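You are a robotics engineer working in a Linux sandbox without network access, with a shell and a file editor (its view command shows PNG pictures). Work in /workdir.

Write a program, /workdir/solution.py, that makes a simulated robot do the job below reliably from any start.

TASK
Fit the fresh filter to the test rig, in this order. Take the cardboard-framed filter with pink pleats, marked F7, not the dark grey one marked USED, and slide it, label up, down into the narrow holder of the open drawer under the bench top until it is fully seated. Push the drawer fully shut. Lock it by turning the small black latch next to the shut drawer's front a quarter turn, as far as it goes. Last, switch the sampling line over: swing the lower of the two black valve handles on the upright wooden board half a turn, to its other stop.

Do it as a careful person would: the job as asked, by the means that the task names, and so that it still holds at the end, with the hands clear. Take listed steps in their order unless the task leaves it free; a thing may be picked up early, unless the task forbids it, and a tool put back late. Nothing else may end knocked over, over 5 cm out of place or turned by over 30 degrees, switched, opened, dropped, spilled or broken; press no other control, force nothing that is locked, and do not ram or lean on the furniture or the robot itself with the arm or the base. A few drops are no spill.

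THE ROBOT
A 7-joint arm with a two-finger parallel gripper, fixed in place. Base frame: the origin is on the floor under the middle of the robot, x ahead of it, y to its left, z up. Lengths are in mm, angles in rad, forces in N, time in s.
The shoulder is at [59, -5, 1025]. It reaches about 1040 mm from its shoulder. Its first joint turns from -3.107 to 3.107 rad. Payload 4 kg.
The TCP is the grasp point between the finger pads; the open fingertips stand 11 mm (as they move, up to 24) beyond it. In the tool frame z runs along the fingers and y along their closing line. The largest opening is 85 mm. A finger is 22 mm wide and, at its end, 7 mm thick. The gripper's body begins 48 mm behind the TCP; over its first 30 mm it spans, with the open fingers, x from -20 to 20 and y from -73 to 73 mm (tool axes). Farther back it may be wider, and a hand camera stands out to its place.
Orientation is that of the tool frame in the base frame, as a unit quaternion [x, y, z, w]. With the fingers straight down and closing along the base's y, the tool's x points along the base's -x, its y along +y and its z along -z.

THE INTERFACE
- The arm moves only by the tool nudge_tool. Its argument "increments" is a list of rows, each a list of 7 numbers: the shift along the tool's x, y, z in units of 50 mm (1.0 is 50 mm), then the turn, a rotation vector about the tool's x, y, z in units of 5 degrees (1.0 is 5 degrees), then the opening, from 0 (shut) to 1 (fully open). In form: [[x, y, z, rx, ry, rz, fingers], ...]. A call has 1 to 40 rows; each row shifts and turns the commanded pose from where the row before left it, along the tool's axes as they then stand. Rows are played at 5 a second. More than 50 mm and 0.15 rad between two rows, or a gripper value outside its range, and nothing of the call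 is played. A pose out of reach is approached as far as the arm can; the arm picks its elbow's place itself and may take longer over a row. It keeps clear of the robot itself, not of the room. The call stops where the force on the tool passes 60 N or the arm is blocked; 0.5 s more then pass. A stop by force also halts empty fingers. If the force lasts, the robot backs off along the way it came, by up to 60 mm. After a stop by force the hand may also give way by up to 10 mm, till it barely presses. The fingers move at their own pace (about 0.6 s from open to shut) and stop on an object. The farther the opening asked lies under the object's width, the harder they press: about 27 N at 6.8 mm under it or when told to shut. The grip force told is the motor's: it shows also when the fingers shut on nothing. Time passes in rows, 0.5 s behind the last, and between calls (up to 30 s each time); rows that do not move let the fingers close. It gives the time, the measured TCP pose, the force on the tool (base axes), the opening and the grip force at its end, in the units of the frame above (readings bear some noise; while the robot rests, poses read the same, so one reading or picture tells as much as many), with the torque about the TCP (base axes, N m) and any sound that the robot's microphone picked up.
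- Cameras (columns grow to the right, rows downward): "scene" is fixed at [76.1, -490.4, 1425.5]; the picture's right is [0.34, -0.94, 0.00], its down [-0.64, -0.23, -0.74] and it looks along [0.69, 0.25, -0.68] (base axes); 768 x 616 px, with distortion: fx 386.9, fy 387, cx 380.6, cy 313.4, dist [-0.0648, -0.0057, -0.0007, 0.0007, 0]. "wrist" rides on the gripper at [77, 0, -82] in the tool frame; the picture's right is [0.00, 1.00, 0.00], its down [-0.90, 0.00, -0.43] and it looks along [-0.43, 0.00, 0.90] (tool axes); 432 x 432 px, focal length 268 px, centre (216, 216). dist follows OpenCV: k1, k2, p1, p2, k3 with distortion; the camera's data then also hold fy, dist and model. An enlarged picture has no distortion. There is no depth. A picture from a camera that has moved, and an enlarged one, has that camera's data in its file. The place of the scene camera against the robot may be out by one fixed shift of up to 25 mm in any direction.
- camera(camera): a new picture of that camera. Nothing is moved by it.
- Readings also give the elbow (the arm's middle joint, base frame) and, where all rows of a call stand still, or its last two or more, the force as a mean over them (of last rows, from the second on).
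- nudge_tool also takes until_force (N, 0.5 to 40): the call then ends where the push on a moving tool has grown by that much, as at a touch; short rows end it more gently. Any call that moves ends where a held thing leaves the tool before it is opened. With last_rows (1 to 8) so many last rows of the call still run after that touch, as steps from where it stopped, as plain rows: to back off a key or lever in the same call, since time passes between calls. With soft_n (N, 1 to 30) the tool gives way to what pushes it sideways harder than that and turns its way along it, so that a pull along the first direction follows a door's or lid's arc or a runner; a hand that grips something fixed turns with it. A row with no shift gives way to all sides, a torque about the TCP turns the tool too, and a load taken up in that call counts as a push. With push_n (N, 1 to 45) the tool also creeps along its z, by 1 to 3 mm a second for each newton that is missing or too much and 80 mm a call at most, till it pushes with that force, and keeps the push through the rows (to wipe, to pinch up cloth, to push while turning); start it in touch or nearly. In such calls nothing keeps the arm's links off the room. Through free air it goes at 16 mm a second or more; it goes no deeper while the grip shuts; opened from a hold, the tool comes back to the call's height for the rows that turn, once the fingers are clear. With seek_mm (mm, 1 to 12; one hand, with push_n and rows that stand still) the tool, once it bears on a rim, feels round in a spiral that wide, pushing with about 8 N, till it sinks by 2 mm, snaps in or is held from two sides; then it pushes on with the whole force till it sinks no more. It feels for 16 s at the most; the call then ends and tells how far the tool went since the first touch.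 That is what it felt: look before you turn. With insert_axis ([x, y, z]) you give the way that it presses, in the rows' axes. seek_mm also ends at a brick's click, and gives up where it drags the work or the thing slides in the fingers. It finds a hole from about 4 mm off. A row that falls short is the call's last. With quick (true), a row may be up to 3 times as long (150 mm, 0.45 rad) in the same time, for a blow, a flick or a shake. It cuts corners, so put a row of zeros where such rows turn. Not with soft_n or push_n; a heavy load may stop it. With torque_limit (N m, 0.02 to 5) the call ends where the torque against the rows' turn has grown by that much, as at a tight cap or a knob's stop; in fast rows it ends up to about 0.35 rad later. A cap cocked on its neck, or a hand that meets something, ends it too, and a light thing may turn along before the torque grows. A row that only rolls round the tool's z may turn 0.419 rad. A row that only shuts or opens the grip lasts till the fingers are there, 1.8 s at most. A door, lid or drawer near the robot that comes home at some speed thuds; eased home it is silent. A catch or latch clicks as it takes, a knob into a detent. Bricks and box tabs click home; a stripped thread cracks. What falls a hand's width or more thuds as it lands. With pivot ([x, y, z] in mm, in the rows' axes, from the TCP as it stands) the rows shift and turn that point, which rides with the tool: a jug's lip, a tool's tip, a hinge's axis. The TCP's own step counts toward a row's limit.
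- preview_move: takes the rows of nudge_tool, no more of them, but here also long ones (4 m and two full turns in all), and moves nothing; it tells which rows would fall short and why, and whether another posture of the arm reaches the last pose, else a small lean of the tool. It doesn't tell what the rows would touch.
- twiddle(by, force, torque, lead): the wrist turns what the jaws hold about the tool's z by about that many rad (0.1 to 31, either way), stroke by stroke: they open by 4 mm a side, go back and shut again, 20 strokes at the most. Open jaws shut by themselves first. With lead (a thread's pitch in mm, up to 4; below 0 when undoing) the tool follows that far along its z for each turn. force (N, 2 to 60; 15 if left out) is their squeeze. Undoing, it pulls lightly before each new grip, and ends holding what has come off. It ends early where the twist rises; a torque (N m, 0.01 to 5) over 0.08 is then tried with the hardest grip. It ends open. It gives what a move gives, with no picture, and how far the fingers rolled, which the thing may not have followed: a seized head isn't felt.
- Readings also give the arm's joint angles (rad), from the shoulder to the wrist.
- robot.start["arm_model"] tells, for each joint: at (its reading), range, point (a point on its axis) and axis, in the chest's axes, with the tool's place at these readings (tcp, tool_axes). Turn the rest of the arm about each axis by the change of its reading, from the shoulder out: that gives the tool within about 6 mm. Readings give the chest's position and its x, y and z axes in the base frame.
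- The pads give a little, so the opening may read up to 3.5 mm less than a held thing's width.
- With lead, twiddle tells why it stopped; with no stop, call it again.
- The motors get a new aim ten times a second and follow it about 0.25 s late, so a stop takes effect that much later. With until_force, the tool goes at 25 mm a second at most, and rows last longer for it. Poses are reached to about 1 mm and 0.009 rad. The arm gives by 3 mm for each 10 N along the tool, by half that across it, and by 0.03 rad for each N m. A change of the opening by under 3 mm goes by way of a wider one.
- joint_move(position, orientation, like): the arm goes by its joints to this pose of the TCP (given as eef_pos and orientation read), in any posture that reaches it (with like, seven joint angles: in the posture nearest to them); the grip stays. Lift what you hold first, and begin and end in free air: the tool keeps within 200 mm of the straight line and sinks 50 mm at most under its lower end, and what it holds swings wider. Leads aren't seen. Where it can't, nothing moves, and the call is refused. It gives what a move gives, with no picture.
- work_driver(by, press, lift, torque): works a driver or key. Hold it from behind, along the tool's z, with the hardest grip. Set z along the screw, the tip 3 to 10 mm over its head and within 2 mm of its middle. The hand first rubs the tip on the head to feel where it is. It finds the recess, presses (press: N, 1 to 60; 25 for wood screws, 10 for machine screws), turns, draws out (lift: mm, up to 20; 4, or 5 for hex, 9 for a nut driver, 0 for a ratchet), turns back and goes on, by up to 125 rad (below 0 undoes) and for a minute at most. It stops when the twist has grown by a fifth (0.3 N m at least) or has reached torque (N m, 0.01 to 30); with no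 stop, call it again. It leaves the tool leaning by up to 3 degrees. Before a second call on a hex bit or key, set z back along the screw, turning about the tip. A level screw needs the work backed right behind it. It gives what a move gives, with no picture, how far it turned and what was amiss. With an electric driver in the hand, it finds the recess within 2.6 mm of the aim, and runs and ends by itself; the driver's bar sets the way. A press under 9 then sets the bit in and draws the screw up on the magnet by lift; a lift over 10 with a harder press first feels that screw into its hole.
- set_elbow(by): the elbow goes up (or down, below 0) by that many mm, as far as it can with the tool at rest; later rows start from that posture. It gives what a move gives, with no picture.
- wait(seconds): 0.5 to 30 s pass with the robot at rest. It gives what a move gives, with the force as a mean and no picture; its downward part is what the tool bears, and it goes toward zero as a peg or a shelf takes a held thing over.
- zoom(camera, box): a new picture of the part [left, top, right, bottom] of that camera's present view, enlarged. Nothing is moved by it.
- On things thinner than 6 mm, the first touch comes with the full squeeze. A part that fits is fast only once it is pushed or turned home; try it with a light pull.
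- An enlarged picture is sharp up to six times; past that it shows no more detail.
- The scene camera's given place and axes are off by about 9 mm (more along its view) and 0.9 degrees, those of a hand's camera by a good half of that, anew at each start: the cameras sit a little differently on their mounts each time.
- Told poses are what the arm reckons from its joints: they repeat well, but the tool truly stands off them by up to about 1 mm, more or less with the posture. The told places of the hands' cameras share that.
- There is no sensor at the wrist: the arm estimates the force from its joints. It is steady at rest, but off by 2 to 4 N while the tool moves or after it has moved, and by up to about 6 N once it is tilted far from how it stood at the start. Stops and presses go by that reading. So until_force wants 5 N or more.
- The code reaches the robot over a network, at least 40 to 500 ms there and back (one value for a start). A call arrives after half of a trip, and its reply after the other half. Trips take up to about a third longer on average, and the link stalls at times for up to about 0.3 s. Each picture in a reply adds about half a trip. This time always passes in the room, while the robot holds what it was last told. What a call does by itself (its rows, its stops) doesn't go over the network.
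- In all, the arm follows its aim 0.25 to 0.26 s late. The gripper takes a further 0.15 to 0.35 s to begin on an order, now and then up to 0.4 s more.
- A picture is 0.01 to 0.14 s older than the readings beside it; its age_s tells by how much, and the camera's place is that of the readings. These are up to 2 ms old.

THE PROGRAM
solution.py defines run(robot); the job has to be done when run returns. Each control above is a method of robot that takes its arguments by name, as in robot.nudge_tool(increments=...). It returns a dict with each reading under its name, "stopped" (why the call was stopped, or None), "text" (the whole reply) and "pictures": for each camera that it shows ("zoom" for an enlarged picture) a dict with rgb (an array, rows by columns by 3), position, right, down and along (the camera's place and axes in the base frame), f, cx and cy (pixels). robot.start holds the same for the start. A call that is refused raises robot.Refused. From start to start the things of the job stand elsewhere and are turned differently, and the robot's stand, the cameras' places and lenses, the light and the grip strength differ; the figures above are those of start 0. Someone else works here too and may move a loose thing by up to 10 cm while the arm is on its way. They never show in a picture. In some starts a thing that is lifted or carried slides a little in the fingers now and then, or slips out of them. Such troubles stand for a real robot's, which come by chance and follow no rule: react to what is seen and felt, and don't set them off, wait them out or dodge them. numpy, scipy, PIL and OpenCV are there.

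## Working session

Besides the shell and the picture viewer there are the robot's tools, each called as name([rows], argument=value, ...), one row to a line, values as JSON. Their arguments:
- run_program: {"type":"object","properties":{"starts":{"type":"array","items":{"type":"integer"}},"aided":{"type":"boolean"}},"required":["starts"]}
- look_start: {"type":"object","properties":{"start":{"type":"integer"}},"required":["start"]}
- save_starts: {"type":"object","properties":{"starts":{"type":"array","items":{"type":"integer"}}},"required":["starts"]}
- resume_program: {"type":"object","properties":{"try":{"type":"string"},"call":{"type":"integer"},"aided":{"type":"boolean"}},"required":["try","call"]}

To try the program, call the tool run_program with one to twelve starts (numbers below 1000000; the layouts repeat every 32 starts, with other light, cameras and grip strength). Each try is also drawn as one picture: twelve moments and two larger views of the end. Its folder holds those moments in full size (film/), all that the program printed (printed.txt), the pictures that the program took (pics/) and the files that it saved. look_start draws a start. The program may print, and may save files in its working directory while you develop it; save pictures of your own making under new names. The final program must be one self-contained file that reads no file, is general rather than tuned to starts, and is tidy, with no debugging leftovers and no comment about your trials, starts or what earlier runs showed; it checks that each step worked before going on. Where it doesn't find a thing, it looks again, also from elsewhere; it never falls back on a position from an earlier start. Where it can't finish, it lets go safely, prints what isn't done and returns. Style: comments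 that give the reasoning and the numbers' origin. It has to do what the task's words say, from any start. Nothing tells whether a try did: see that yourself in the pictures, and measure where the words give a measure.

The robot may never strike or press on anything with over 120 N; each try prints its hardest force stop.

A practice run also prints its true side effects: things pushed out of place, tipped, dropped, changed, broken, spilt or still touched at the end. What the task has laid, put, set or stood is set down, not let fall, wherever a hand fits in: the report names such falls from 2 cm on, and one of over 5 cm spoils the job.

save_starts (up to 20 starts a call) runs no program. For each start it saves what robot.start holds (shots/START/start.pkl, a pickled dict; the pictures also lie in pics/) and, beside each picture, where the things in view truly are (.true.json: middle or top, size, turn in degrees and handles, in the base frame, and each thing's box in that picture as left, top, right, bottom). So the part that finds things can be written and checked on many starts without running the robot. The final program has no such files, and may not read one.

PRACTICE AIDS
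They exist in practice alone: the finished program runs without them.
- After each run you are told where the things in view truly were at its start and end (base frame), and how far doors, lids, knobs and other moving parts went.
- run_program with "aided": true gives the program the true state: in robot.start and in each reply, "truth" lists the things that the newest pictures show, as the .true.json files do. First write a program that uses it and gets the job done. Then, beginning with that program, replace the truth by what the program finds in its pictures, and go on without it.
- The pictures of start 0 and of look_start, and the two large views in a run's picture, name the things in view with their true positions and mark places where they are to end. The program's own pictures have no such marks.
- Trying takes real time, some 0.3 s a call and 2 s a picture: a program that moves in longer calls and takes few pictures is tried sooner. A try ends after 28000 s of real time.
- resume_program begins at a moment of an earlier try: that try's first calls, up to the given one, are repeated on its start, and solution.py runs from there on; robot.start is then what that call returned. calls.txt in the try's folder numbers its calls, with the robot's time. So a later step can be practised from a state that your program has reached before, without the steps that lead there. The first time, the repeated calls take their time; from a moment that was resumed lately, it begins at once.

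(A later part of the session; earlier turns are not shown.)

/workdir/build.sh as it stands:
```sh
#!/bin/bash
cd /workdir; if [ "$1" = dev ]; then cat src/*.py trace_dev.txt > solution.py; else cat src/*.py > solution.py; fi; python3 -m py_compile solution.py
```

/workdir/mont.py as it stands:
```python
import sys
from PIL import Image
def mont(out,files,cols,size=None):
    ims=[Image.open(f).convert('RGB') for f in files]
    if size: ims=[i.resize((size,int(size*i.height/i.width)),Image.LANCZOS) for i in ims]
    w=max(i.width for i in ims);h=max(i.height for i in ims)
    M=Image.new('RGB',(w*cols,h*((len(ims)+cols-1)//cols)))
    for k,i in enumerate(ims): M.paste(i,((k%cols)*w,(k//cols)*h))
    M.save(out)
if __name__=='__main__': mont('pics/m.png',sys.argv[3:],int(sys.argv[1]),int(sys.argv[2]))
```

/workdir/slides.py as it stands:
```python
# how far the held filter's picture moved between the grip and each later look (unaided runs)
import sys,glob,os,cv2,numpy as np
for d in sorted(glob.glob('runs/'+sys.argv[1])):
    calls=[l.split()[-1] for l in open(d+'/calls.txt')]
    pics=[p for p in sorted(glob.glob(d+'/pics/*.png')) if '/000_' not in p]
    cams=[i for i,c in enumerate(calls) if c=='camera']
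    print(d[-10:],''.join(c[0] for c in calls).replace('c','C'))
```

View /workdir/pics/seats.png

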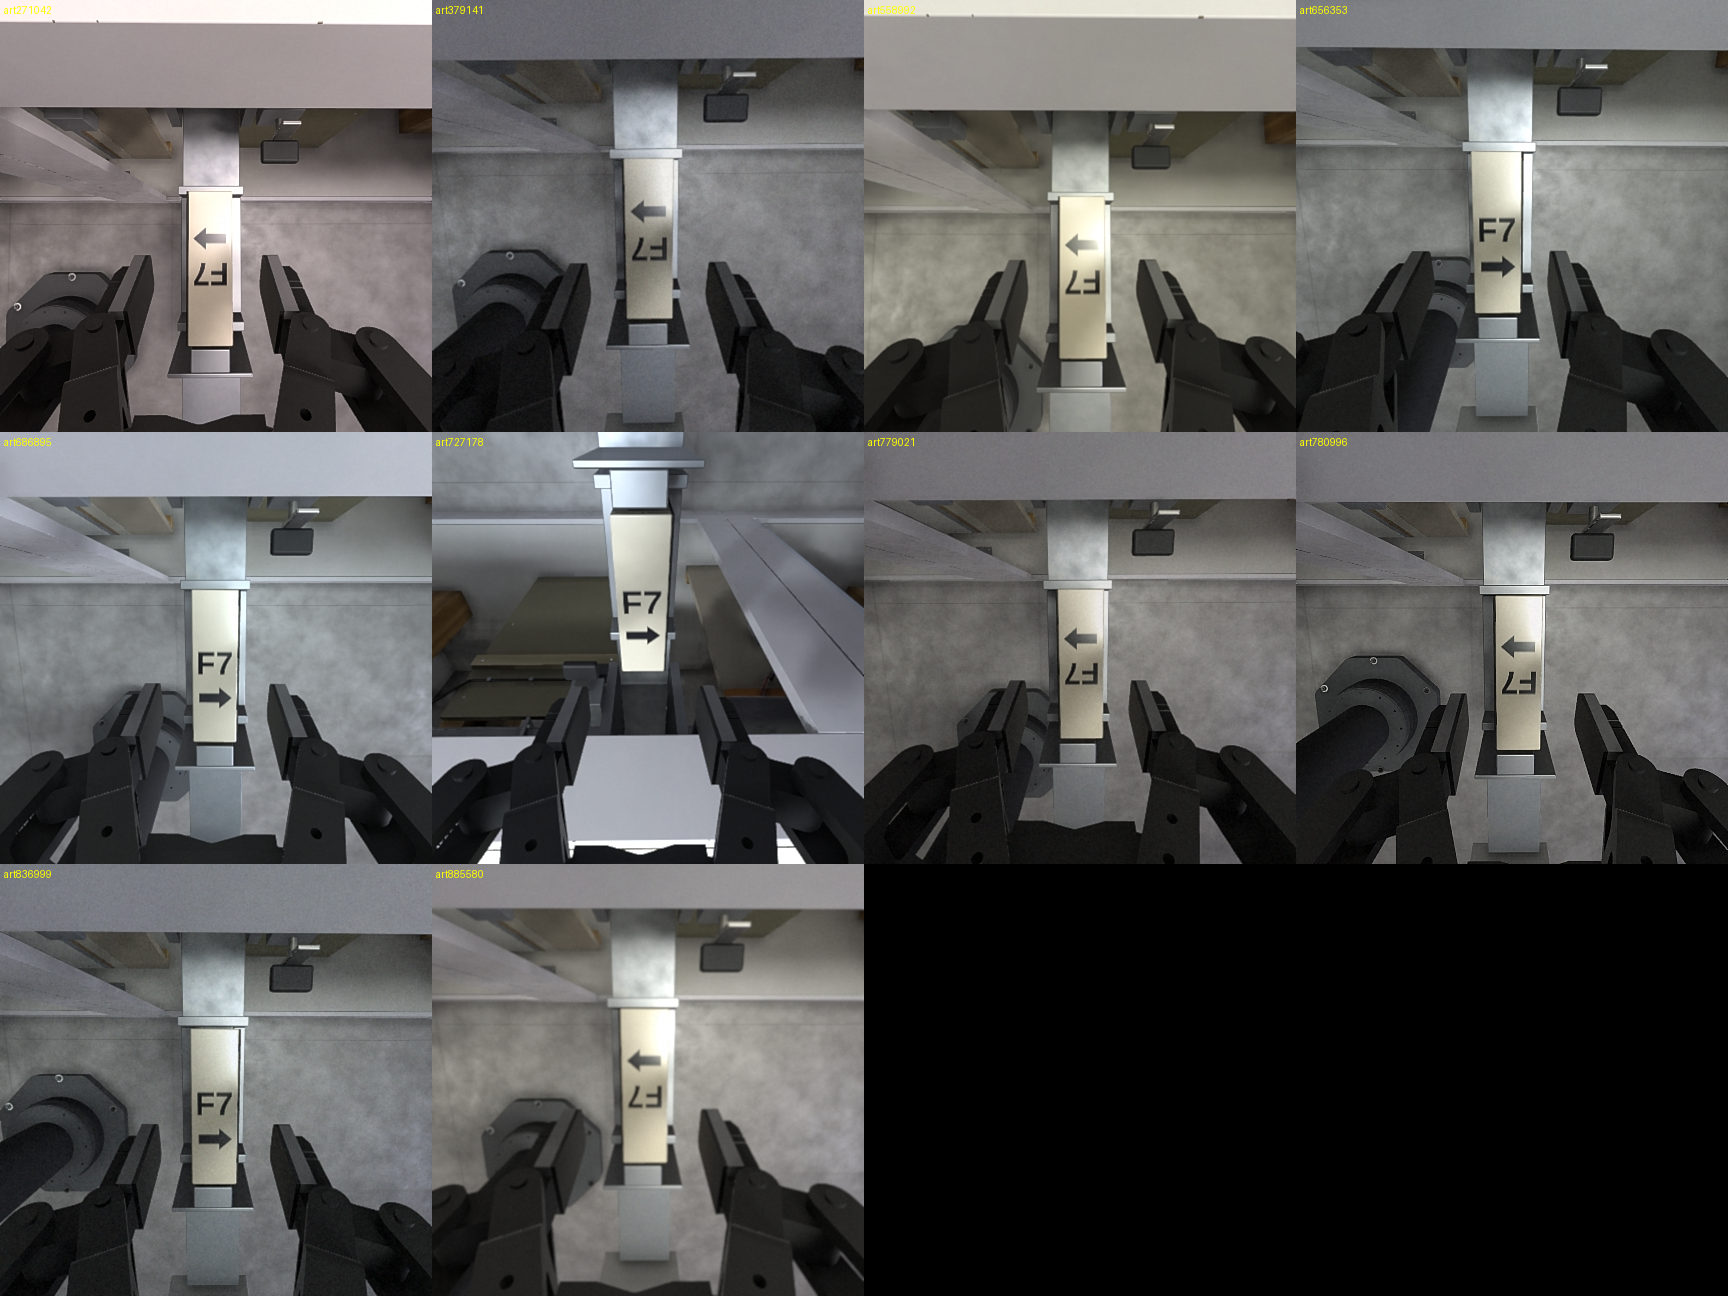

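run_program(starts=[33618,884371,491445,816854,264344,683705,57595,947868,167678,121919])

```text
start 33618: the program ran to its end; ended at 180 s after 64 calls; force stops 0; side effects: none; picture: runs/019_start33618/film.png
truly, at the start (base frame, mm): fine filter middle [497.0, 518.0, 950.0], turned -167.0 degrees; holder in the filter drawer top [550.0, 315.0, 695.0], turned 0.0 degrees; filter drawer middle [549.0, 217.0, 717.0], slid to 390.0 (shut 0.0, open 390.0); drawer latch middle [616.0, 421.0, 755.0], turned to 90.0 degrees (shut 0.0, open 90.0); lower sample valve middle [338.0, 603.0, 972.0], turned to -90.0 degrees (shut -90.0, open 90.0); clogged filter middle [632.0, 520.0, 950.0], turned 0.0 degrees
truly, at the end (base frame, mm): lower sample valve middle [319.0, 603.0, 972.0], turned to 89.7 degrees (shut -90.0, open 90.0); upper pressure valve middle [322.0, 603.0, 1089.0], turned to 90.0 degrees (shut -90.0, open 90.0); valve board middle [325.0, 649.0, 1018.0], turned 0.0 degrees; board earth clip middle [240.0, 654.0, 946.0], turned 0.0 degrees; upstream sample tube middle [136.0, 698.0, 1074.0]; downstream earth lead middle [458.0, 718.0, 995.0]; downstream pressure tube middle [581.0, 672.0, 1099.0]; upstream pressure tube middle [54.0, 668.0, 1090.0]; clogged filter middle [632.0, 520.0, 950.0], turned 0.0 degrees; upstream clamp knob middle [90.0, 708.0, 1006.0], turned to 0.0 degrees (shut 0.0, open 180.0); board earth lead middle [146.0, 703.0, 913.0]; downstream sample tube middle [630.0, 669.0, 1041.0]; valve earth lead middle [182.0, 822.0, 1000.0]; upstream probe carriage middle [37.0, 720.0, 993.0], slid to -0.0 (shut -20.0, open 40.0); front blue clip middle [275.0, 874.0, 1031.0], turned 0.0 degrees; downstream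 earth clip middle [633.0, 736.0, 995.0], turned 0.0 degrees
truly, parts that move: filter drawer slides from 0 (shut) to 390 (open) mm: 390 at the start, -0 to 390 on the way, -0 at the end; drawer latch turns from 0 (shut) to 90 (open) degrees: 90 at the start, -0 to 90 on the way, 0 at the end; lower sample valve turns from -90 (shut) to 90 (open) degrees: -90 at the start, -90 to 89.7 on the way, 89.7 at the end; upper pressure valve turns from -90 (shut) to 90 (open) degrees: 90 at the start, 90 to 90 on the way, 90 at the end; downstream probe carriage slides from -20 (shut) to 40 (open) mm: -0 at the start, -0 to -0 on the way, -0 at the end; downstream clamp knob turns from 0 (shut) to 180 (open) degrees: 0 at the start, 0 to 0 on the way, 0 at the end; upstream clamp knob turns from 0 (shut) to 180 (open) degrees: 0 at the start, 0 to 0 on the way, 0 at the end; upstream probe carriage slides from -20 (shut) to 40 (open) mm: -0 at the start, -0 to -0 on the way, -0 at the end
The filter is seated, the drawer shut and locked, and the valve switched.

start 884371: the program ran to its end; ended at 169 s after 66 calls; force stops 0; side effects: none; picture: runs/019_start884371/film.png
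truly, at the start (base frame, mm): fine filter middle [664.0, -459.0, 950.0], turned 83.0 degrees; holder in the filter drawer top [415.0, -550.0, 695.0], turned -90.0 degrees; filter drawer middle [317.0, -549.0, 717.0], slid to 390.0 (shut 0.0, open 390.0); drawer latch middle [521.0, -616.0, 755.0], turned to 90.0 degrees (shut 0.0, open 90.0); lower sample valve middle [703.0, -338.0, 972.0], turned to -90.0 degrees (shut -90.0, open 90.0); upper pressure valve middle [702.0, -321.0, 1089.0], turned to 90.0 degrees (shut -90.0, open 90.0); upstream pressure tube middle [768.0, -54.0, 1090.0]
truly, at the end (base frame, mm): filter drawer middle [707.0, -549.0, 717.0], slid to -0.0 (shut 0.0, open 390.0); drawer latch middle [521.0, -611.0, 750.0], turned to -0.0 degrees (shut 0.0, open 90.0); lower sample valve middle [702.0, -321.0, 972.0], turned to 90.0 degrees (shut -90.0, open 90.0); upper pressure valve middle [702.0, -323.0, 1089.0], turned to 90.0 degrees (shut -90.0, open 90.0); valve board middle [748.0, -328.0, 1018.0], turned -92.0 degrees; clogged filter middle [620.0, -594.0, 950.0], turned -90.0 degrees; upstream sample tube middle [799.0, -138.0, 1073.0]; downstream earth lead middle [818.0, -460.0, 994.0]; downstream pressure tube middle [770.0, -583.0, 1098.0]; upstream pressure tube middle [770.0, -56.0, 1090.0]; board earth lead middle [805.0, -148.0, 915.0]; upstream clamp knob middle [808.0, -90.0, 1006.0], turned to -0.0 degrees (shut 0.0, open 180.0); downstream sample tube middle [767.0, -631.0, 1042.0]; upstream probe carriage middle [820.0, -37.0, 993.0], slid to -0.0 (shut -20.0, open 40.0); valve earth lead middle [921.0, -186.0, 1000.0]; downstream earth clip middle [836.0, -633.0, 995.0], turned -90.0 degrees
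truly, parts that move: filter drawer slides from 0 (shut) to 390 (open) mm: 390 at the start, -0 to 390 on the way, -0 at the end; drawer latch turns from 0 (shut) to 90 (open) degrees: 90 at the start, -0 to 90 on the way, -0 at the end; lower sample valve turns from -90 (shut) to 90 (open) degrees: -90 at the start, -90 to 90 on the way, 90 at the end; upper pressure valve turns from -90 (shut) to 90 (open) degrees: 90 at the start, 90 to 90 on the way, 90 at the end; downstream probe carriage slides from -20 (shut) to 40 (open) mm: -0 at the start, -0 to -0 on the way, -0 at the end; purge key slides from 0 (shut) to 2 (open) mm: -0 at the start, -0 to -0 on the way, -0 at the end; upstream clamp knob turns from 0 (shut) to 180 (open) degrees: 0 at the start, 0 to 0 on the way, -0 at the end; upstream probe carriage slides from -20 (shut) to 40 (open) mm: -0 at the start, -0 to -0 on the way, -0 at the end
The filter is seated, the drawer shut and locked, and the valve switched.

start 491445: the program ran to its end; ended at 177 s after 66 calls; force stops 0; side effects: none; picture: runs/019_start491445/film.png
truly, at the start (base frame, mm): fine filter middle [676.0, 484.0, 950.0], turned 82.0 degrees; holder in the filter drawer top [541.0, 258.0, 695.0], turned -45.0 degrees; filter drawer middle [470.0, 190.0, 717.0], slid to 390.0 (shut 0.0, open 390.0); drawer latch middle [663.0, 287.0, 755.0], turned to 90.0 degrees (shut 0.0, open 90.0); lower sample valve middle [594.0, 612.0, 972.0], turned to -90.0 degrees (shut -90.0, open 90.0)
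truly, at the end (base frame, mm): filter drawer middle [746.0, 466.0, 717.0], slid to -0.0 (shut 0.0, open 390.0); drawer latch middle [659.0, 290.0, 750.0], turned to -0.0 degrees (shut 0.0, open 90.0); lower sample valve middle [580.0, 625.0, 972.0], turned to 90.0 degrees (shut -90.0, open 90.0); upper pressure valve middle [582.0, 623.0, 1089.0], turned to 90.0 degrees (shut -90.0, open 90.0); valve board middle [617.0, 654.0, 1018.0], turned -45.0 degrees; upstream sample tube middle [519.0, 822.0, 1074.0]; downstream earth lead middle [761.0, 608.0, 995.0]; downstream pressure tube middle [815.0, 490.0, 1099.0]; upstream pressure tube middle [439.0, 859.0, 1090.0]; clogged filter middle [757.0, 332.0, 950.0], turned -45.0 degrees; board earth lead middle [529.0, 818.0, 913.0]; upstream clamp knob middle [493.0, 862.0, 1006.0], turned to 0.0 degrees (shut 0.0, open 180.0); downstream sample tube middle [847.0, 453.0, 1041.0]; upstream probe carriage middle [464.0, 907.0, 993.0], slid to -0.0 (shut -20.0, open 40.0); valve earth lead middle [639.0, 877.0, 1000.0]; downstream earth clip middle [897.0, 497.0, 995.0], turned -45.0 degrees
truly, parts that move: filter drawer slides from 0 (shut) to 390 (open) mm: 390 at the start, -0 to 390 on the way, -0 at the end; drawer latch turns from 0 (shut) to 90 (open) degrees: 90 at the start, -0 to 90 on the way, -0 at the end; lower sample valve turns from -90 (shut) to 90 (open) degrees: -90 at the start, -90 to 90 on the way, 90 at the end; upper pressure valve turns from -90 (shut) to 90 (open) degrees: 90 at the start, 90 to 90 on the way, 90 at the end; downstream clamp knob turns from 0 (shut) to 180 (open) degrees: 0 at the start, 0 to 0 on the way, 0 at the end; downstream probe carriage slides from -20 (shut) to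 40 (open) mm: -0 at the start, -0 to -0 on the way, -0 at the end; upstream clamp knob turns from 0 (shut) to 180 (open) degrees: 0 at the start, 0 to 0 on the way, 0 at the end; upstream probe carriage slides from -20 (shut) to 40 (open) mm: -0 at the start, -0 to -0 on the way, -0 at the end
The filter is seated, the drawer shut and locked, and the valve switched.

start 816854: the program ran to its end; ended at 185 s after 67 calls; force stops 0; side effects: none; picture: runs/019_start816854/film.png
truly, at the start (base frame, mm): fine filter middle [551.0, 512.0, 950.0], turned -152.0 degrees; holder in the filter drawer top [541.0, 188.0, 695.0], turned -45.0 degrees; filter drawer middle [470.0, 119.0, 717.0], slid to 390.0 (shut 0.0, open 390.0); drawer latch middle [663.0, 216.0, 755.0], turned to 90.0 degrees (shut 0.0, open 90.0); lower sample valve middle [594.0, 541.0, 972.0], turned to -90.0 degrees (shut -90.0, open 90.0); upper pressure valve middle [582.0, 553.0, 1089.0], turned to 90.0 degrees (shut -90.0, open 90.0)
truly, at the end (base frame, mm): filter drawer middle [746.0, 395.0, 717.0], slid to -0.0 (shut 0.0, open 390.0); drawer latch middle [659.0, 220.0, 750.0], turned to 0.1 degrees (shut 0.0, open 90.0); lower sample valve middle [582.0, 553.0, 972.0], turned to 90.0 degrees (shut -90.0, open 90.0); upper pressure valve middle [583.0, 550.0, 1089.0], turned to 90.0 degrees (shut -90.0, open 90.0); valve board middle [619.0, 581.0, 1018.0], turned -46.0 degrees; board earth clip middle [563.0, 645.0, 946.0], turned -46.0 degrees; upstream sample tube middle [520.0, 751.0, 1073.0]; downstream earth lead middle [762.0, 537.0, 995.0]; downstream pressure tube middle [815.0, 417.0, 1099.0]; diluter tube middle [706.0, 666.0, 1003.0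]; upstream pressure tube middle [441.0, 787.0, 1090.0]; clogged filter middle [736.0, 282.0, 950.0], turned -45.0 degrees; upstream clamp knob middle [493.0, 791.0, 1006.0], turned to -0.0 degrees (shut 0.0, open 180.0); board earth lead middle [531.0, 747.0, 915.0]; downstream sample tube middle [848.0, 380.0, 1042.0]; valve earth lead middle [640.0, 804.0, 1000.0]
truly, parts that move: filter drawer slides from 0 (shut) to 390 (open) mm: 390 at the start, -0 to 390 on the way, -0 at the end; drawer latch turns from 0 (shut) to 90 (open) degrees: 90 at the start, 0.1 to 90 on the way, 0.1 at the end; lower sample valve turns from -90 (shut) to 90 (open) degrees: -90 at the start, -90 to 90 on the way, 90 at the end; upper pressure valve turns from -90 (shut) to 90 (open) degrees: 90 at the start, 90 to 90 on the way, 90 at the end; upstream clamp knob turns from 0 (shut) to 180 (open) degrees: 0 at the start, 0 to 0 on the way, -0 at the end; downstream probe carriage slides from -20 (shut) to 40 (open) mm: -0 at the start, -0 to -0 on the way, -0 at the end; downstream clamp knob turns from 0 (shut) to 180 (open) degrees: 0 at the start, 0 to 0 on the way, 0 at the end; clear key slides from 0 (shut) to 2 (open) mm: -0 at the start, -0 to -0 on the way, -0 at the end
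The filter is seated, the drawer shut and locked, and the valve switched.

start 264344: the program ran to its end; ended at 176 s after 65 calls; force stops 0; side effects: none; picture: runs/019_start264344/film.png
truly, at the start (base frame, mm): fine filter middle [558.0, 414.0, 950.0], turned -135.0 degrees; holder in the filter drawer top [612.0, 117.0, 695.0], turned -45.0 degrees; filter drawer middle [541.0, 48.0, 717.0], slid to 390.0 (shut 0.0, open 390.0); drawer latch middle [733.0, 145.0, 755.0], turned to 90.0 degrees (shut 0.0, open 90.0); lower sample valve middle [665.0, 470.0, 972.0], turned to -90.0 degrees (shut -90.0, open 90.0); upper pressure valve middle [653.0, 482.0, 1089.0], turned to 90.0 degrees (shut -90.0, open 90.0)
truly, at the end (base frame, mm): filter drawer middle [817.0, 324.0, 717.0], slid to -0.0 (shut 0.0, open 390.0); drawer latch middle [730.0, 149.0, 750.0], turned to -0.0 degrees (shut 0.0, open 90.0); lower sample valve middle [651.0, 485.0, 972.0], turned to 90.0 degrees (shut -90.0, open 90.0); upper pressure valve middle [652.0, 483.0, 1089.0], turned to 90.0 degrees (shut -90.0, open 90.0); valve board middle [688.0, 513.0, 1018.0], turned -46.0 degrees; upstream sample tube middle [590.0, 681.0, 1074.0]; downstream earth lead middle [831.0, 466.0, 995.0]; downstream pressure tube middle [885.0, 348.0, 1098.0]; upstream pressure tube middle [511.0, 718.0, 1090.0]; clogged filter middle [806.0, 212.0, 950.0], turned -45.0 degrees; board earth lead middle [600.0, 677.0, 912.0]; downstream sample tube middle [917.0, 311.0, 1041.0]; valve earth lead middle [710.0, 735.0, 1000.0]; upstream probe carriage middle [535.0, 765.0, 993.0], slid to -0.0 (shut -20.0, open 40.0); front blue clip middle [813.0, 706.0, 1031.0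], turned -45.0 degrees; downstream earth clip middle [968.0, 355.0, 995.0], turned -45.0 degrees
truly, parts that move: filter drawer slides from 0 (shut) to 390 (open) mm: 390 at the start, -0 to 390 on the way, -0 at the end; drawer latch turns from 0 (shut) to 90 (open) degrees: 90 at the start, -0 to 90 on the way, -0 at the end; lower sample valve turns from -90 (shut) to 90 (open) degrees: -90 at the start, -90 to 90 on the way, 90 at the end; upper pressure valve turns from -90 (shut) to 90 (open) degrees: 90 at the start, 90 to 90 on the way, 90 at the end; upstream clamp knob turns from 0 (shut) to 180 (open) degrees: 0 at the start, 0 to 0 on the way, 0 at the end; upstream probe carriage slides from -20 (shut) to 40 (open) mm: -0 at the start, -0 to -0 on the way, -0 at the end; downstream probe carriage slides from -20 (shut) to 40 (open) mm: -0 at the start, -0 to -0 on the way, -0 at the end; downstream clamp knob turns from 0 (shut) to 180 (open) degrees: 0 at the start, 0 to 0 on the way, 0 at the end
The filter is seated, the drawer shut and locked, and the valve switched.

start 683705: the program ran to its end; ended at 142 s after 55 calls; force stops 0; side effects: none; picture: runs/019_start683705/film.png
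truly, at the start (base frame, mm): fine filter middle [744.0, 294.0, 950.0], turned 96.0 degrees; holder in the filter drawer top [612.0, 117.0, 695.0], turned -45.0 degrees; filter drawer middle [541.0, 48.0, 717.0], slid to 390.0 (shut 0.0, open 390.0); drawer latch middle [733.0, 145.0, 755.0], turned to 90.0 degrees (shut 0.0, open 90.0); lower sample valve middle [665.0, 471.0, 972.0], turned to -90.0 degrees (shut -90.0, open 90.0)
truly, at the end (base frame, mm): filter drawer middle [817.0, 324.0, 717.0], slid to -0.0 (shut 0.0, open 390.0); drawer latch middle [733.0, 145.0, 755.0], turned to 90.0 degrees (shut 0.0, open 90.0); lower sample valve middle [665.0, 471.0, 972.0], turned to -90.0 degrees (shut -90.0, open 90.0); clogged filter middle [1001.0, 18.0, 950.0], turned -45.0 degrees; downstream sample tube middle [918.0, 311.0, 1041.0]
truly, parts that move: filter drawer slides from 0 (shut) to 390 (open) mm: 390 at the start, -0 to 390 on the way, -0 at the end; drawer latch turns from 0 (shut) to 90 (open) degrees: 90 at the start, 90 to 90 on the way, 90 at the end; lower sample valve turns from -90 (shut) to 90 (open) degrees: -90 at the start, -90 to -90 on the way, -90 at the end; upper pressure valve turns from -90 (shut) to 90 (open) degrees: 90 at the start, 90 to 90 on the way, 90 at the end; downstream clamp knob turns from 0 (shut) to 180 (open) degrees: 0 at the start, 0 to 0 on the way, 0 at the end; downstream probe carriage slides from -20 (shut) to 40 (open) mm: -0 at the start, -0 to -0 on the way, -0 at the end
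Stopped: the drawer won't shut. Not done: shutting the drawer, locking it, switching the valve.

start 57595: the program ran to its end; ended at 189 s after 73 calls; force stops 0; side effects: none; picture: runs/019_start57595/film.png
truly, at the start (base frame, mm): fine filter middle [502.0, 484.0, 950.0], turned -179.0 degrees; holder in the filter drawer top [541.0, 188.0, 695.0], turned -45.0 degrees; filter drawer middle [470.0, 119.0, 717.0], slid to 390.0 (shut 0.0, open 390.0); drawer latch middle [663.0, 216.0, 755.0], turned to 90.0 degrees (shut 0.0, open 90.0); lower sample valve middle [594.0, 541.0, 972.0], turned to -90.0 degrees (shut -90.0, open 90.0); upper pressure valve middle [582.0, 553.0, 1089.0], turned to 90.0 degrees (shut -90.0, open 90.0)
truly, at the end (base frame, mm): filter drawer middle [746.0, 395.0, 717.0], slid to -0.0 (shut 0.0, open 390.0); lower sample valve middle [581.0, 553.0, 972.0], turned to 90.0 degrees (shut -90.0, open 90.0); upper pressure valve middle [582.0, 551.0, 1089.0], turned to 90.0 degrees (shut -90.0, open 90.0); valve board middle [618.0, 580.0, 1018.0], turned -46.0 degrees; upstream sample tube middle [520.0, 751.0, 1073.0]; downstream earth lead middle [761.0, 536.0, 995.0]; downstream pressure tube middle [815.0, 416.0, 1098.0]; upstream pressure tube middle [441.0, 787.0, 1090.0]; clogged filter middle [741.0, 277.0, 950.0], turned -45.0 degrees; upstream clamp knob middle [493.0, 791.0, 1006.0], turned to -0.0 degrees (shut 0.0, open 180.0); downstream sample tube middle [847.0, 380.0, 1042.0]; board earth lead middle [531.0, 747.0, 915.0]; valve earth lead middle [640.0, 803.0, 1000.0]; upstream probe carriage middle [464.0, 836.0, 993.0], slid to -0.0 (shut -20.0, open 40.0); downstream earth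 clip middle [897.0, 426.0, 995.0], turned -45.0 degrees; front blue clip middle [742.0, 777.0, 1031.0], turned -45.0 degrees
truly, parts that move: filter drawer slides from 0 (shut) to 390 (open) mm: 390 at the start, -0 to 390 on the way, -0 at the end; drawer latch turns from 0 (shut) to 90 (open) degrees: 90 at the start, -0 to 90 on the way, -0 at the end; lower sample valve turns from -90 (shut) to 90 (open) degrees: -90 at the start, -90 to 90 on the way, 90 at the end; upper pressure valve turns from -90 (shut) to 90 (open) degrees: 90 at the start, 90 to 90 on the way, 90 at the end; upstream clamp knob turns from 0 (shut) to 180 (open) degrees: 0 at the start, 0 to 0 on the way, -0 at the end; upstream probe carriage slides from -20 (shut) to 40 (open) mm: -0 at the start, -0 to -0 on the way, -0 at the end; downstream probe carriage slides from -20 (shut) to 40 (open) mm: -0 at the start, -0 to -0 on the way, -0 at the end; downstream clamp knob turns from 0 (shut) to 180 (open) degrees: 0 at the start, 0 to 0 on the way, 0 at the end
The filter is seated, the drawer shut and locked, and the valve switched.

start 947868: the program ran to its end; ended at 195 s after 68 calls; force stops 0; side effects: none; picture: runs/019_start947868/film.png
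truly, at the start (base frame, mm): fine filter middle [192.0, 646.0, 950.0], turned 8.0 degrees; holder in the filter drawer top [400.0, 465.0, 695.0], turned 0.0 degrees; filter drawer middle [399.0, 367.0, 717.0], slid to 390.0 (shut 0.0, open 390.0); drawer latch middle [466.0, 571.0, 755.0], turned to 90.0 degrees (shut 0.0, open 90.0); lower sample valve middle [188.0, 753.0, 972.0], turned to -90.0 degrees (shut -90.0, open 90.0); upper pressure valve middle [171.0, 752.0, 1089.0], turned to 90.0 degrees (shut -90.0, open 90.0)
truly, at the end (base frame, mm): filter drawer middle [399.0, 757.0, 717.0], slid to -0.0 (shut 0.0, open 390.0); drawer latch middle [461.0, 571.0, 750.0], turned to -0.0 degrees (shut 0.0, open 90.0); lower sample valve middle [168.0, 753.0, 972.0], turned to 90.0 degrees (shut -90.0, open 90.0); upper pressure valve middle [171.0, 753.0, 1089.0], turned to 90.0 degrees (shut -90.0, open 90.0); valve board middle [174.0, 799.0, 1018.0], turned 0.0 degrees; upstream sample tube middle [-15.0, 849.0, 1074.0]; downstream earth lead middle [308.0, 868.0, 995.0]; downstream pressure tube middle [430.0, 822.0, 1098.0]; upstream pressure tube middle [-96.0, 819.0, 1090.0]; upstream clamp knob middle [-60.0, 858.0, 1006.0], turned to 0.0 degrees (shut 0.0, open 180.0); board earth lead middle [-4.0, 852.0, 912.0]; downstream sample tube middle [479.0, 819.0, 1041.0]; valve earth lead middle [32.0, 972.0, 1000.0]; upstream probe carriage middle [-113.0, 870.0, 993.0], slid to -0.0 (shut -20.0, open 40.0); upstream probe stand middle [-157.0, 888.0, 1025.0], turned 0.0 degrees
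truly, parts that move: filter drawer slides from 0 (shut) to 390 (open) mm: 390 at the start, -0 to 390 on the way, -0 at the end; drawer latch turns from 0 (shut) to 90 (open) degrees: 90 at the start, -0 to 90 on the way, -0 at the end; lower sample valve turns from -90 (shut) to 90 (open) degrees: -90 at the start, -90 to 90 on the way, 90 at the end; upper pressure valve turns from -90 (shut) to 90 (open) degrees: 90 at the start, 90 to 90 on the way, 90 at the end; downstream probe carriage slides from -20 (shut) to 40 (open) mm: -0 at the start, -0 to -0 on the way, -0 at the end; downstream clamp knob turns from 0 (shut) to 180 (open) degrees: 0 at the start, 0 to 0 on the way, 0 at the end; upstream clamp knob turns from 0 (shut) to 180 (open) degrees: 0 at the start, 0 to 0 on the way, 0 at the end; upstream probe carriage slides from -20 (shut) to 40 (open) mm: -0 at the start, -0 to -0 on the way, -0 at the end
The filter is seated, the drawer shut and locked, and the valve switched.

start 167678: the program ran to its end; ended at 178 s after 69 calls; force stops 0; side effects: none; picture: runs/019_start167678/film.png
truly, at the start (base frame, mm): fine filter middle [590.0, 138.0, 950.0], turned 161.0 degrees; holder in the filter drawer top [612.0, -166.0, 695.0], turned -45.0 degrees; filter drawer middle [541.0, -234.0, 717.0], slid to 390.0 (shut 0.0, open 390.0); drawer latch middle [733.0, -137.0, 755.0], turned to 90.0 degrees (shut 0.0, open 90.0); lower sample valve middle [665.0, 188.0, 972.0], turned to -90.0 degrees (shut -90.0, open 90.0); upper pressure valve middle [653.0, 199.0, 1089.0], turned to 90.0 degrees (shut -90.0, open 90.0); upstream pressure tube middle [510.0, 435.0, 1090.0]; valve board middle [688.0, 230.0, 1018.0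], turned -45.0 degrees; upstream sample tube middle [589.0, 398.0, 1074.0]
truly, at the end (base frame, mm): filter drawer middle [817.0, 41.0, 717.0], slid to -0.0 (shut 0.0, open 390.0); drawer latch middle [730.0, -134.0, 750.0], turned to 0.0 degrees (shut 0.0, open 90.0); lower sample valve middle [649.0, 202.0, 972.0], turned to 89.7 degrees (shut -90.0, open 90.0); upper pressure valve middle [651.0, 200.0, 1089.0], turned to 90.0 degrees (shut -90.0, open 90.0); valve board middle [686.0, 229.0, 1018.0], turned -47.0 degrees; upstream sample tube middle [590.0, 399.0, 1074.0]; downstream earth lead middle [830.0, 182.0, 996.0]; downstream pressure tube middle [883.0, 64.0, 1098.0]; diluter tube middle [775.0, 313.0, 1003.0]; clogged filter middle [779.0, -44.0, 950.0], turned -45.0 degrees; upstream pressure tube middle [511.0, 436.0, 1090.0]; upstream clamp knob middle [564.0, 438.0, 1006.0], turned to 0.0 degrees (shut 0.0, open 180.0); downstream sample tube middle [916.0, 27.0, 1042.0]; board earth lead middle [600.0, 394.0, 912.0]; valve earth lead middle [710.0, 452.0, 1000.0]; upstream probe carriage middle [535.0, 483.0, 993.0], slid to -0.0 (shut -20.0, open 40.0)
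truly, parts that move: filter drawer slides from 0 (shut) to 390 (open) mm: 390 at the start, -0 to 390 on the way, -0 at the end; drawer latch turns from 0 (shut) to 90 (open) degrees: 90 at the start, -0 to 90 on the way, 0 at the end; lower sample valve turns from -90 (shut) to 90 (open) degrees: -90 at the start, -90 to 90 on the way, 89.7 at the end; upper pressure valve turns from -90 (shut) to 90 (open) degrees: 90 at the start, 90 to 90 on the way, 90 at the end; downstream clamp knob turns from 0 (shut) to 180 (open) degrees: 0 at the start, 0 to 0 on the way, 0 at the end; downstream probe carriage slides from -20 (shut) to 40 (open) mm: -0 at the start, -0 to -0 on the way, -0 at the end; upstream clamp knob turns from 0 (shut) to 180 (open) degrees: 0 at the start, 0 to 0 on the way, 0 at the end; purge key slides from 0 (shut) to 2 (open) mm: -0 at the start, -0 to -0 on the way, -0 at the end
The filter is seated, the drawer shut and locked, and the valve switched.

start 121919: the program ran to its end; ended at 196 s after 68 calls; force stops 0; side effects: none; picture: runs/019_start121919/film.png
truly, at the start (base frame, mm): fine filter middle [462.0, 596.0, 950.0], turned 159.0 degrees; holder in the filter drawer top [450.0, 415.0, 695.0], turned 0.0 degrees; filter drawer middle [449.0, 317.0, 717.0], slid to 390.0 (shut 0.0, open 390.0); drawer latch middle [516.0, 521.0, 755.0], turned to 90.0 degrees (shut 0.0, open 90.0); lower sample valve middle [238.0, 703.0, 972.0], turned to -90.0 degrees (shut -90.0, open 90.0)
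truly, at the end (base frame, mm): filter drawer middle [449.0, 707.0, 717.0], slid to -0.0 (shut 0.0, open 390.0); drawer latch middle [511.0, 521.0, 750.0], turned to -0.0 degrees (shut 0.0, open 90.0); lower sample valve middle [218.0, 703.0, 972.0], turned to 90.0 degrees (shut -90.0, open 90.0); upper pressure valve middle [221.0, 703.0, 1089.0], turned to 90.0 degrees (shut -90.0, open 90.0); valve board middle [225.0, 749.0, 1018.0], turned -2.0 degrees; upstream sample tube middle [36.0, 800.0, 1074.0]; downstream earth lead middle [359.0, 818.0, 995.0]; downstream pressure tube middle [481.0, 770.0, 1098.0]; upstream pressure tube middle [-45.0, 770.0, 1090.0]; upstream clamp knob middle [-10.0, 808.0, 1006.0], turned to 0.0 degrees (shut 0.0, open 180.0); board earth lead middle [47.0, 804.0, 913.0]; downstream sample tube middle [530.0, 767.0, 1042.0]; valve earth lead middle [84.0, 922.0, 1000.0]; upstream probe carriage middle [-63.0, 820.0, 993.0], slid to -0.0 (shut -20.0, open 40.0); downstream earth clip middle [533.0, 836.0, 995.0], turned 0.0 degrees; upstream probe stand middle [-107.0, 838.0, 1025.0], turned 0.0 degrees
truly, parts that move: filter drawer slides from 0 (shut) to 390 (open) mm: 390 at the start, -0 to 390 on the way, -0 at the end; drawer latch turns from 0 (shut) to 90 (open) degrees: 90 at the start, -0 to 90 on the way, -0 at the end; lower sample valve turns from -90 (shut) to 90 (open) degrees: -90 at the start, -90 to 90 on the way, 90 at the end; upper pressure valve turns from -90 (shut) to 90 (open) degrees: 90 at the start, 90 to 90 on the way, 90 at the end; downstream probe carriage slides from -20 (shut) to 40 (open) mm: -0 at the start, -0 to -0 on the way, -0 at the end; downstream clamp knob turns from 0 (shut) to 180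 (open) degrees: 0 at the start, 0 to 0 on the way, 0 at the end; upstream clamp knob turns from 0 (shut) to 180 (open) degrees: 0 at the start, 0 to 0 on the way, 0 at the end; upstream probe carriage slides from -20 (shut) to 40 (open) mm: -0 at the start, -0 to -0 on the way, -0 at the end
The filter is seated, the drawer shut and locked, and the valve switched.
```

```bash
cd /workdir; python3 slides.py '019_*'; sed -n 30,60p runs/019_start683705/calls.txt | tr '\n' ';'; ls runs/019_start683705/pics/*.png | tail -5; python3 mont.py 4 432 $(ls runs/019_start683705/pics/*_wrist.png | tail -4)
```

```text
tart121919 jCjjCjCjCnjCnCnnCnCnCnCnCnnnCnjjnnnnCnjjnnnnnnnnCnjjjCnjjjnnnnnnnnCj
tart167678 jjCjCjCjCnjjCnCnnCnCnCnCnCnnnCnjjjnnnnCnjjnnnnnnnnCnjjCnjjjnnnnnnnnCj
tart264344 jCjCjCnjCnCnnCnCnCnCnCnnnCnjjjnnnnCnjnnnnnnnnCnjjjCnjjjnnnnnnnnCj
start33618 jCjCjCnjCnCnnCnCnCnCnCnnnCnjjjnnnnCnjnnnnnnnnCnjjCnjjjnnnnnnnnCj
tart491445 jCjCjCnjjjCnCnnCnCnCnCnCnnnCnjjjnnnnCnjjnnnnnnnnCnjjCnjjnnnnnnnnCj
start57595 jjjCjCjCnjjjjCnCnnCnCnCnCnCnnnCnjjnnnnCnjnnnnnnnnCnjjjjCnjjjjjnnnnnnnnCj
tart683705 jCjCjCjCnjjjCnCnnCnCnCnCnCnCnnnCnjjjnnnnCjnnnnCjnnnnCnn
tart816854 jjjCjCjCnjjjCnCnnCnCnCnCnCnnnCnjjnnnnCnjnnnnnnnnCnjjjCnjjnnnnnnnnCj
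tart884371 jjCjjCjCnjjCnCnnCnCnCnCnCnnnCnjjnnnnCnjjjnnnnnnnnCnjCnjjnnnnnnnnCj
tart947868 jjCjjCjCjCnjCnCnnCnCnCnCnCnnnCnjjjnnnnCnjjnnnnnnnnCnjjCnjjnnnnnnnnCj
30 72.7 s nudge_tool;31 78.0 s nudge_tool;32 78.1 s camera;33 80.8 s nudge_tool;34 86.0 s joint_move;35 89.7 s joint_move;36 92.0 s joint_move;37 93.2 s nudge_tool;38 109.9 s nudge_tool;39 114.3 s nudge_tool;40 115.6 s nudge_tool;41 115.8 s camera;42 117.6 s joint_move;43 118.8 s nudge_tool;44 121.5 s nudge_tool;45 125.4 s nudge_tool;46 126.7 s nudge_tool;47 126.8 s camera;48 128.7 s joint_move;49 130.2 s nudge_tool;50 132.9 s nudge_tool;51 136.8 s nudge_tool;52 138.2 s nudge_tool;53 138.3 s camera;54 140.1 s nudge_tool;55 142.3 s nudge_tool;runs/019_start683705/pics/037_wrist.png
runs/019_start683705/pics/043_wrist.png
runs/019_start683705/pics/055_wrist.png
runs/019_start683705/pics/063_wrist.png
runs/019_start683705/pics/070_wrist.png
```

View /workdir/pics/m.png

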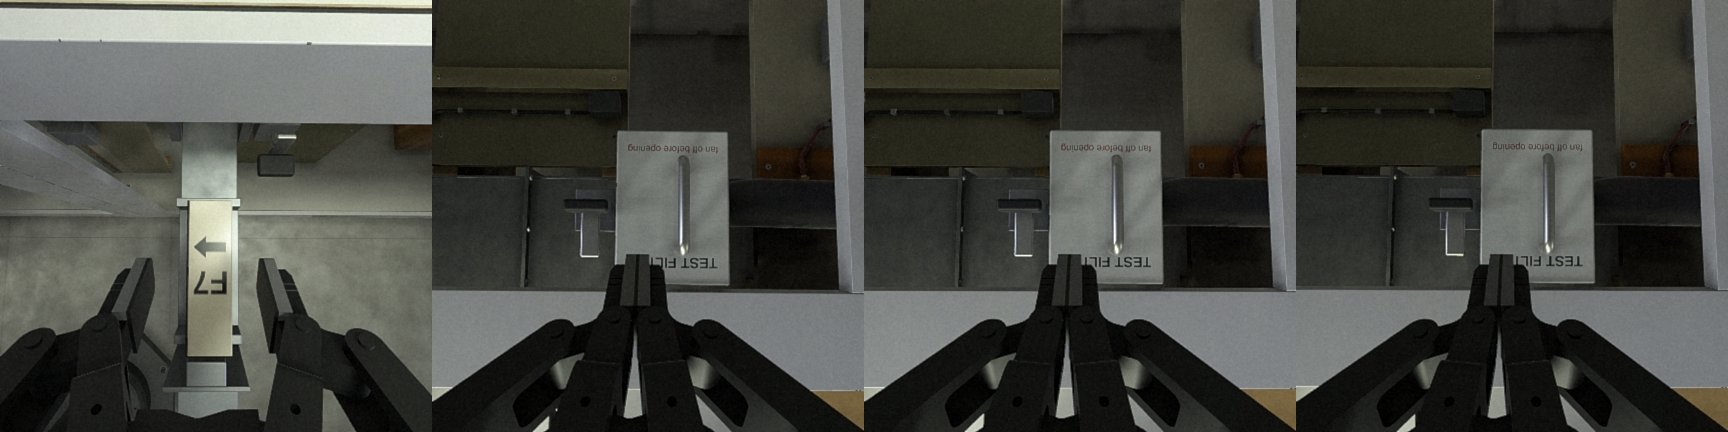

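```bash
cd /workdir; ./build.sh dev; cat t33.py | head -30
```

```text
exec(open('dev.py').read())
import re
for p in [q for a in sys.argv[1:] for q in sorted(glob.glob('runs/'+a))]:
    L=open(p+'/log.txt').read().splitlines(); out=[]
    for l in L:
        if l.startswith(('TROUBLE','REFUSED','Traceback')): out.append(l[:70])
        m=re.match(r'in_hand moved \[(.*?)\] r\[(.*?)\]',l)
        if m:
            a,b=(np.array(g.split(),float) for g in m.groups())
            if np.linalg.norm(a)>2.5 or np.linalg.norm(b)>2.5: out.append('slide %s %.0fdeg'%(a[[0,2]],b[1]))
        if l.startswith('proud'): out.append(l)
        if l.startswith('turn_of'): out.append(l[8:])
    F=[np.linalg.norm(r['contact_force']) for n,k,r in recs(p) if 'contact_force' in r]
    lab=[l for l in L if l.startswith('labels')]
    print(p[5:],'maxF %.0f'%max(F),'labels',len(lab),out,lab[-2][lab[-2].find('TRUE'):] if 'TRUE' in lab[-2] else '')
```

run_program(starts=[683705], aided=true)

```text
start 683705: the program ran to its end; ended at 156 s after 68 calls; force stops 0; side effects: none; picture: runs/020_start683705/film.png
truly, at the start (base frame, mm): fine filter middle [744.0, 294.0, 950.0], turned 96.0 degrees; holder in the filter drawer top [612.0, 117.0, 695.0], turned -45.0 degrees; filter drawer middle [541.0, 48.0, 717.0], slid to 390.0 (shut 0.0, open 390.0); drawer latch middle [733.0, 145.0, 755.0], turned to 90.0 degrees (shut 0.0, open 90.0); lower sample valve middle [665.0, 471.0, 972.0], turned to -90.0 degrees (shut -90.0, open 90.0)
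truly, at the end (base frame, mm): filter drawer middle [817.0, 324.0, 717.0], slid to -0.0 (shut 0.0, open 390.0); drawer latch middle [733.0, 145.0, 755.0], turned to 90.0 degrees (shut 0.0, open 90.0); lower sample valve middle [665.0, 471.0, 972.0], turned to -90.0 degrees (shut -90.0, open 90.0); clogged filter middle [1001.0, 18.0, 950.0], turned -45.0 degrees; downstream sample tube middle [918.0, 311.0, 1041.0]
truly, parts that move: filter drawer slides from 0 (shut) to 390 (open) mm: 390 at the start, -0 to 390 on the way, -0 at the end; drawer latch turns from 0 (shut) to 90 (open) degrees: 90 at the start, 90 to 90 on the way, 90 at the end; lower sample valve turns from -90 (shut) to 90 (open) degrees: -90 at the start, -90 to -90 on the way, -90 at the end; upper pressure valve turns from -90 (shut) to 90 (open) degrees: 90 at the start, 90 to 90 on the way, 90 at the end; downstream clamp knob turns from 0 (shut) to 180 (open) degrees: 0 at the start, 0 to 0 on the way, 0 at the end; downstream probe carriage slides from -20 (shut) to 40 (open) mm: -0 at the start, -0 to -0 on the way, -0 at the end
Stopped: the drawer won't shut. Not done: shutting the drawer, locking it, switching the valve.
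```

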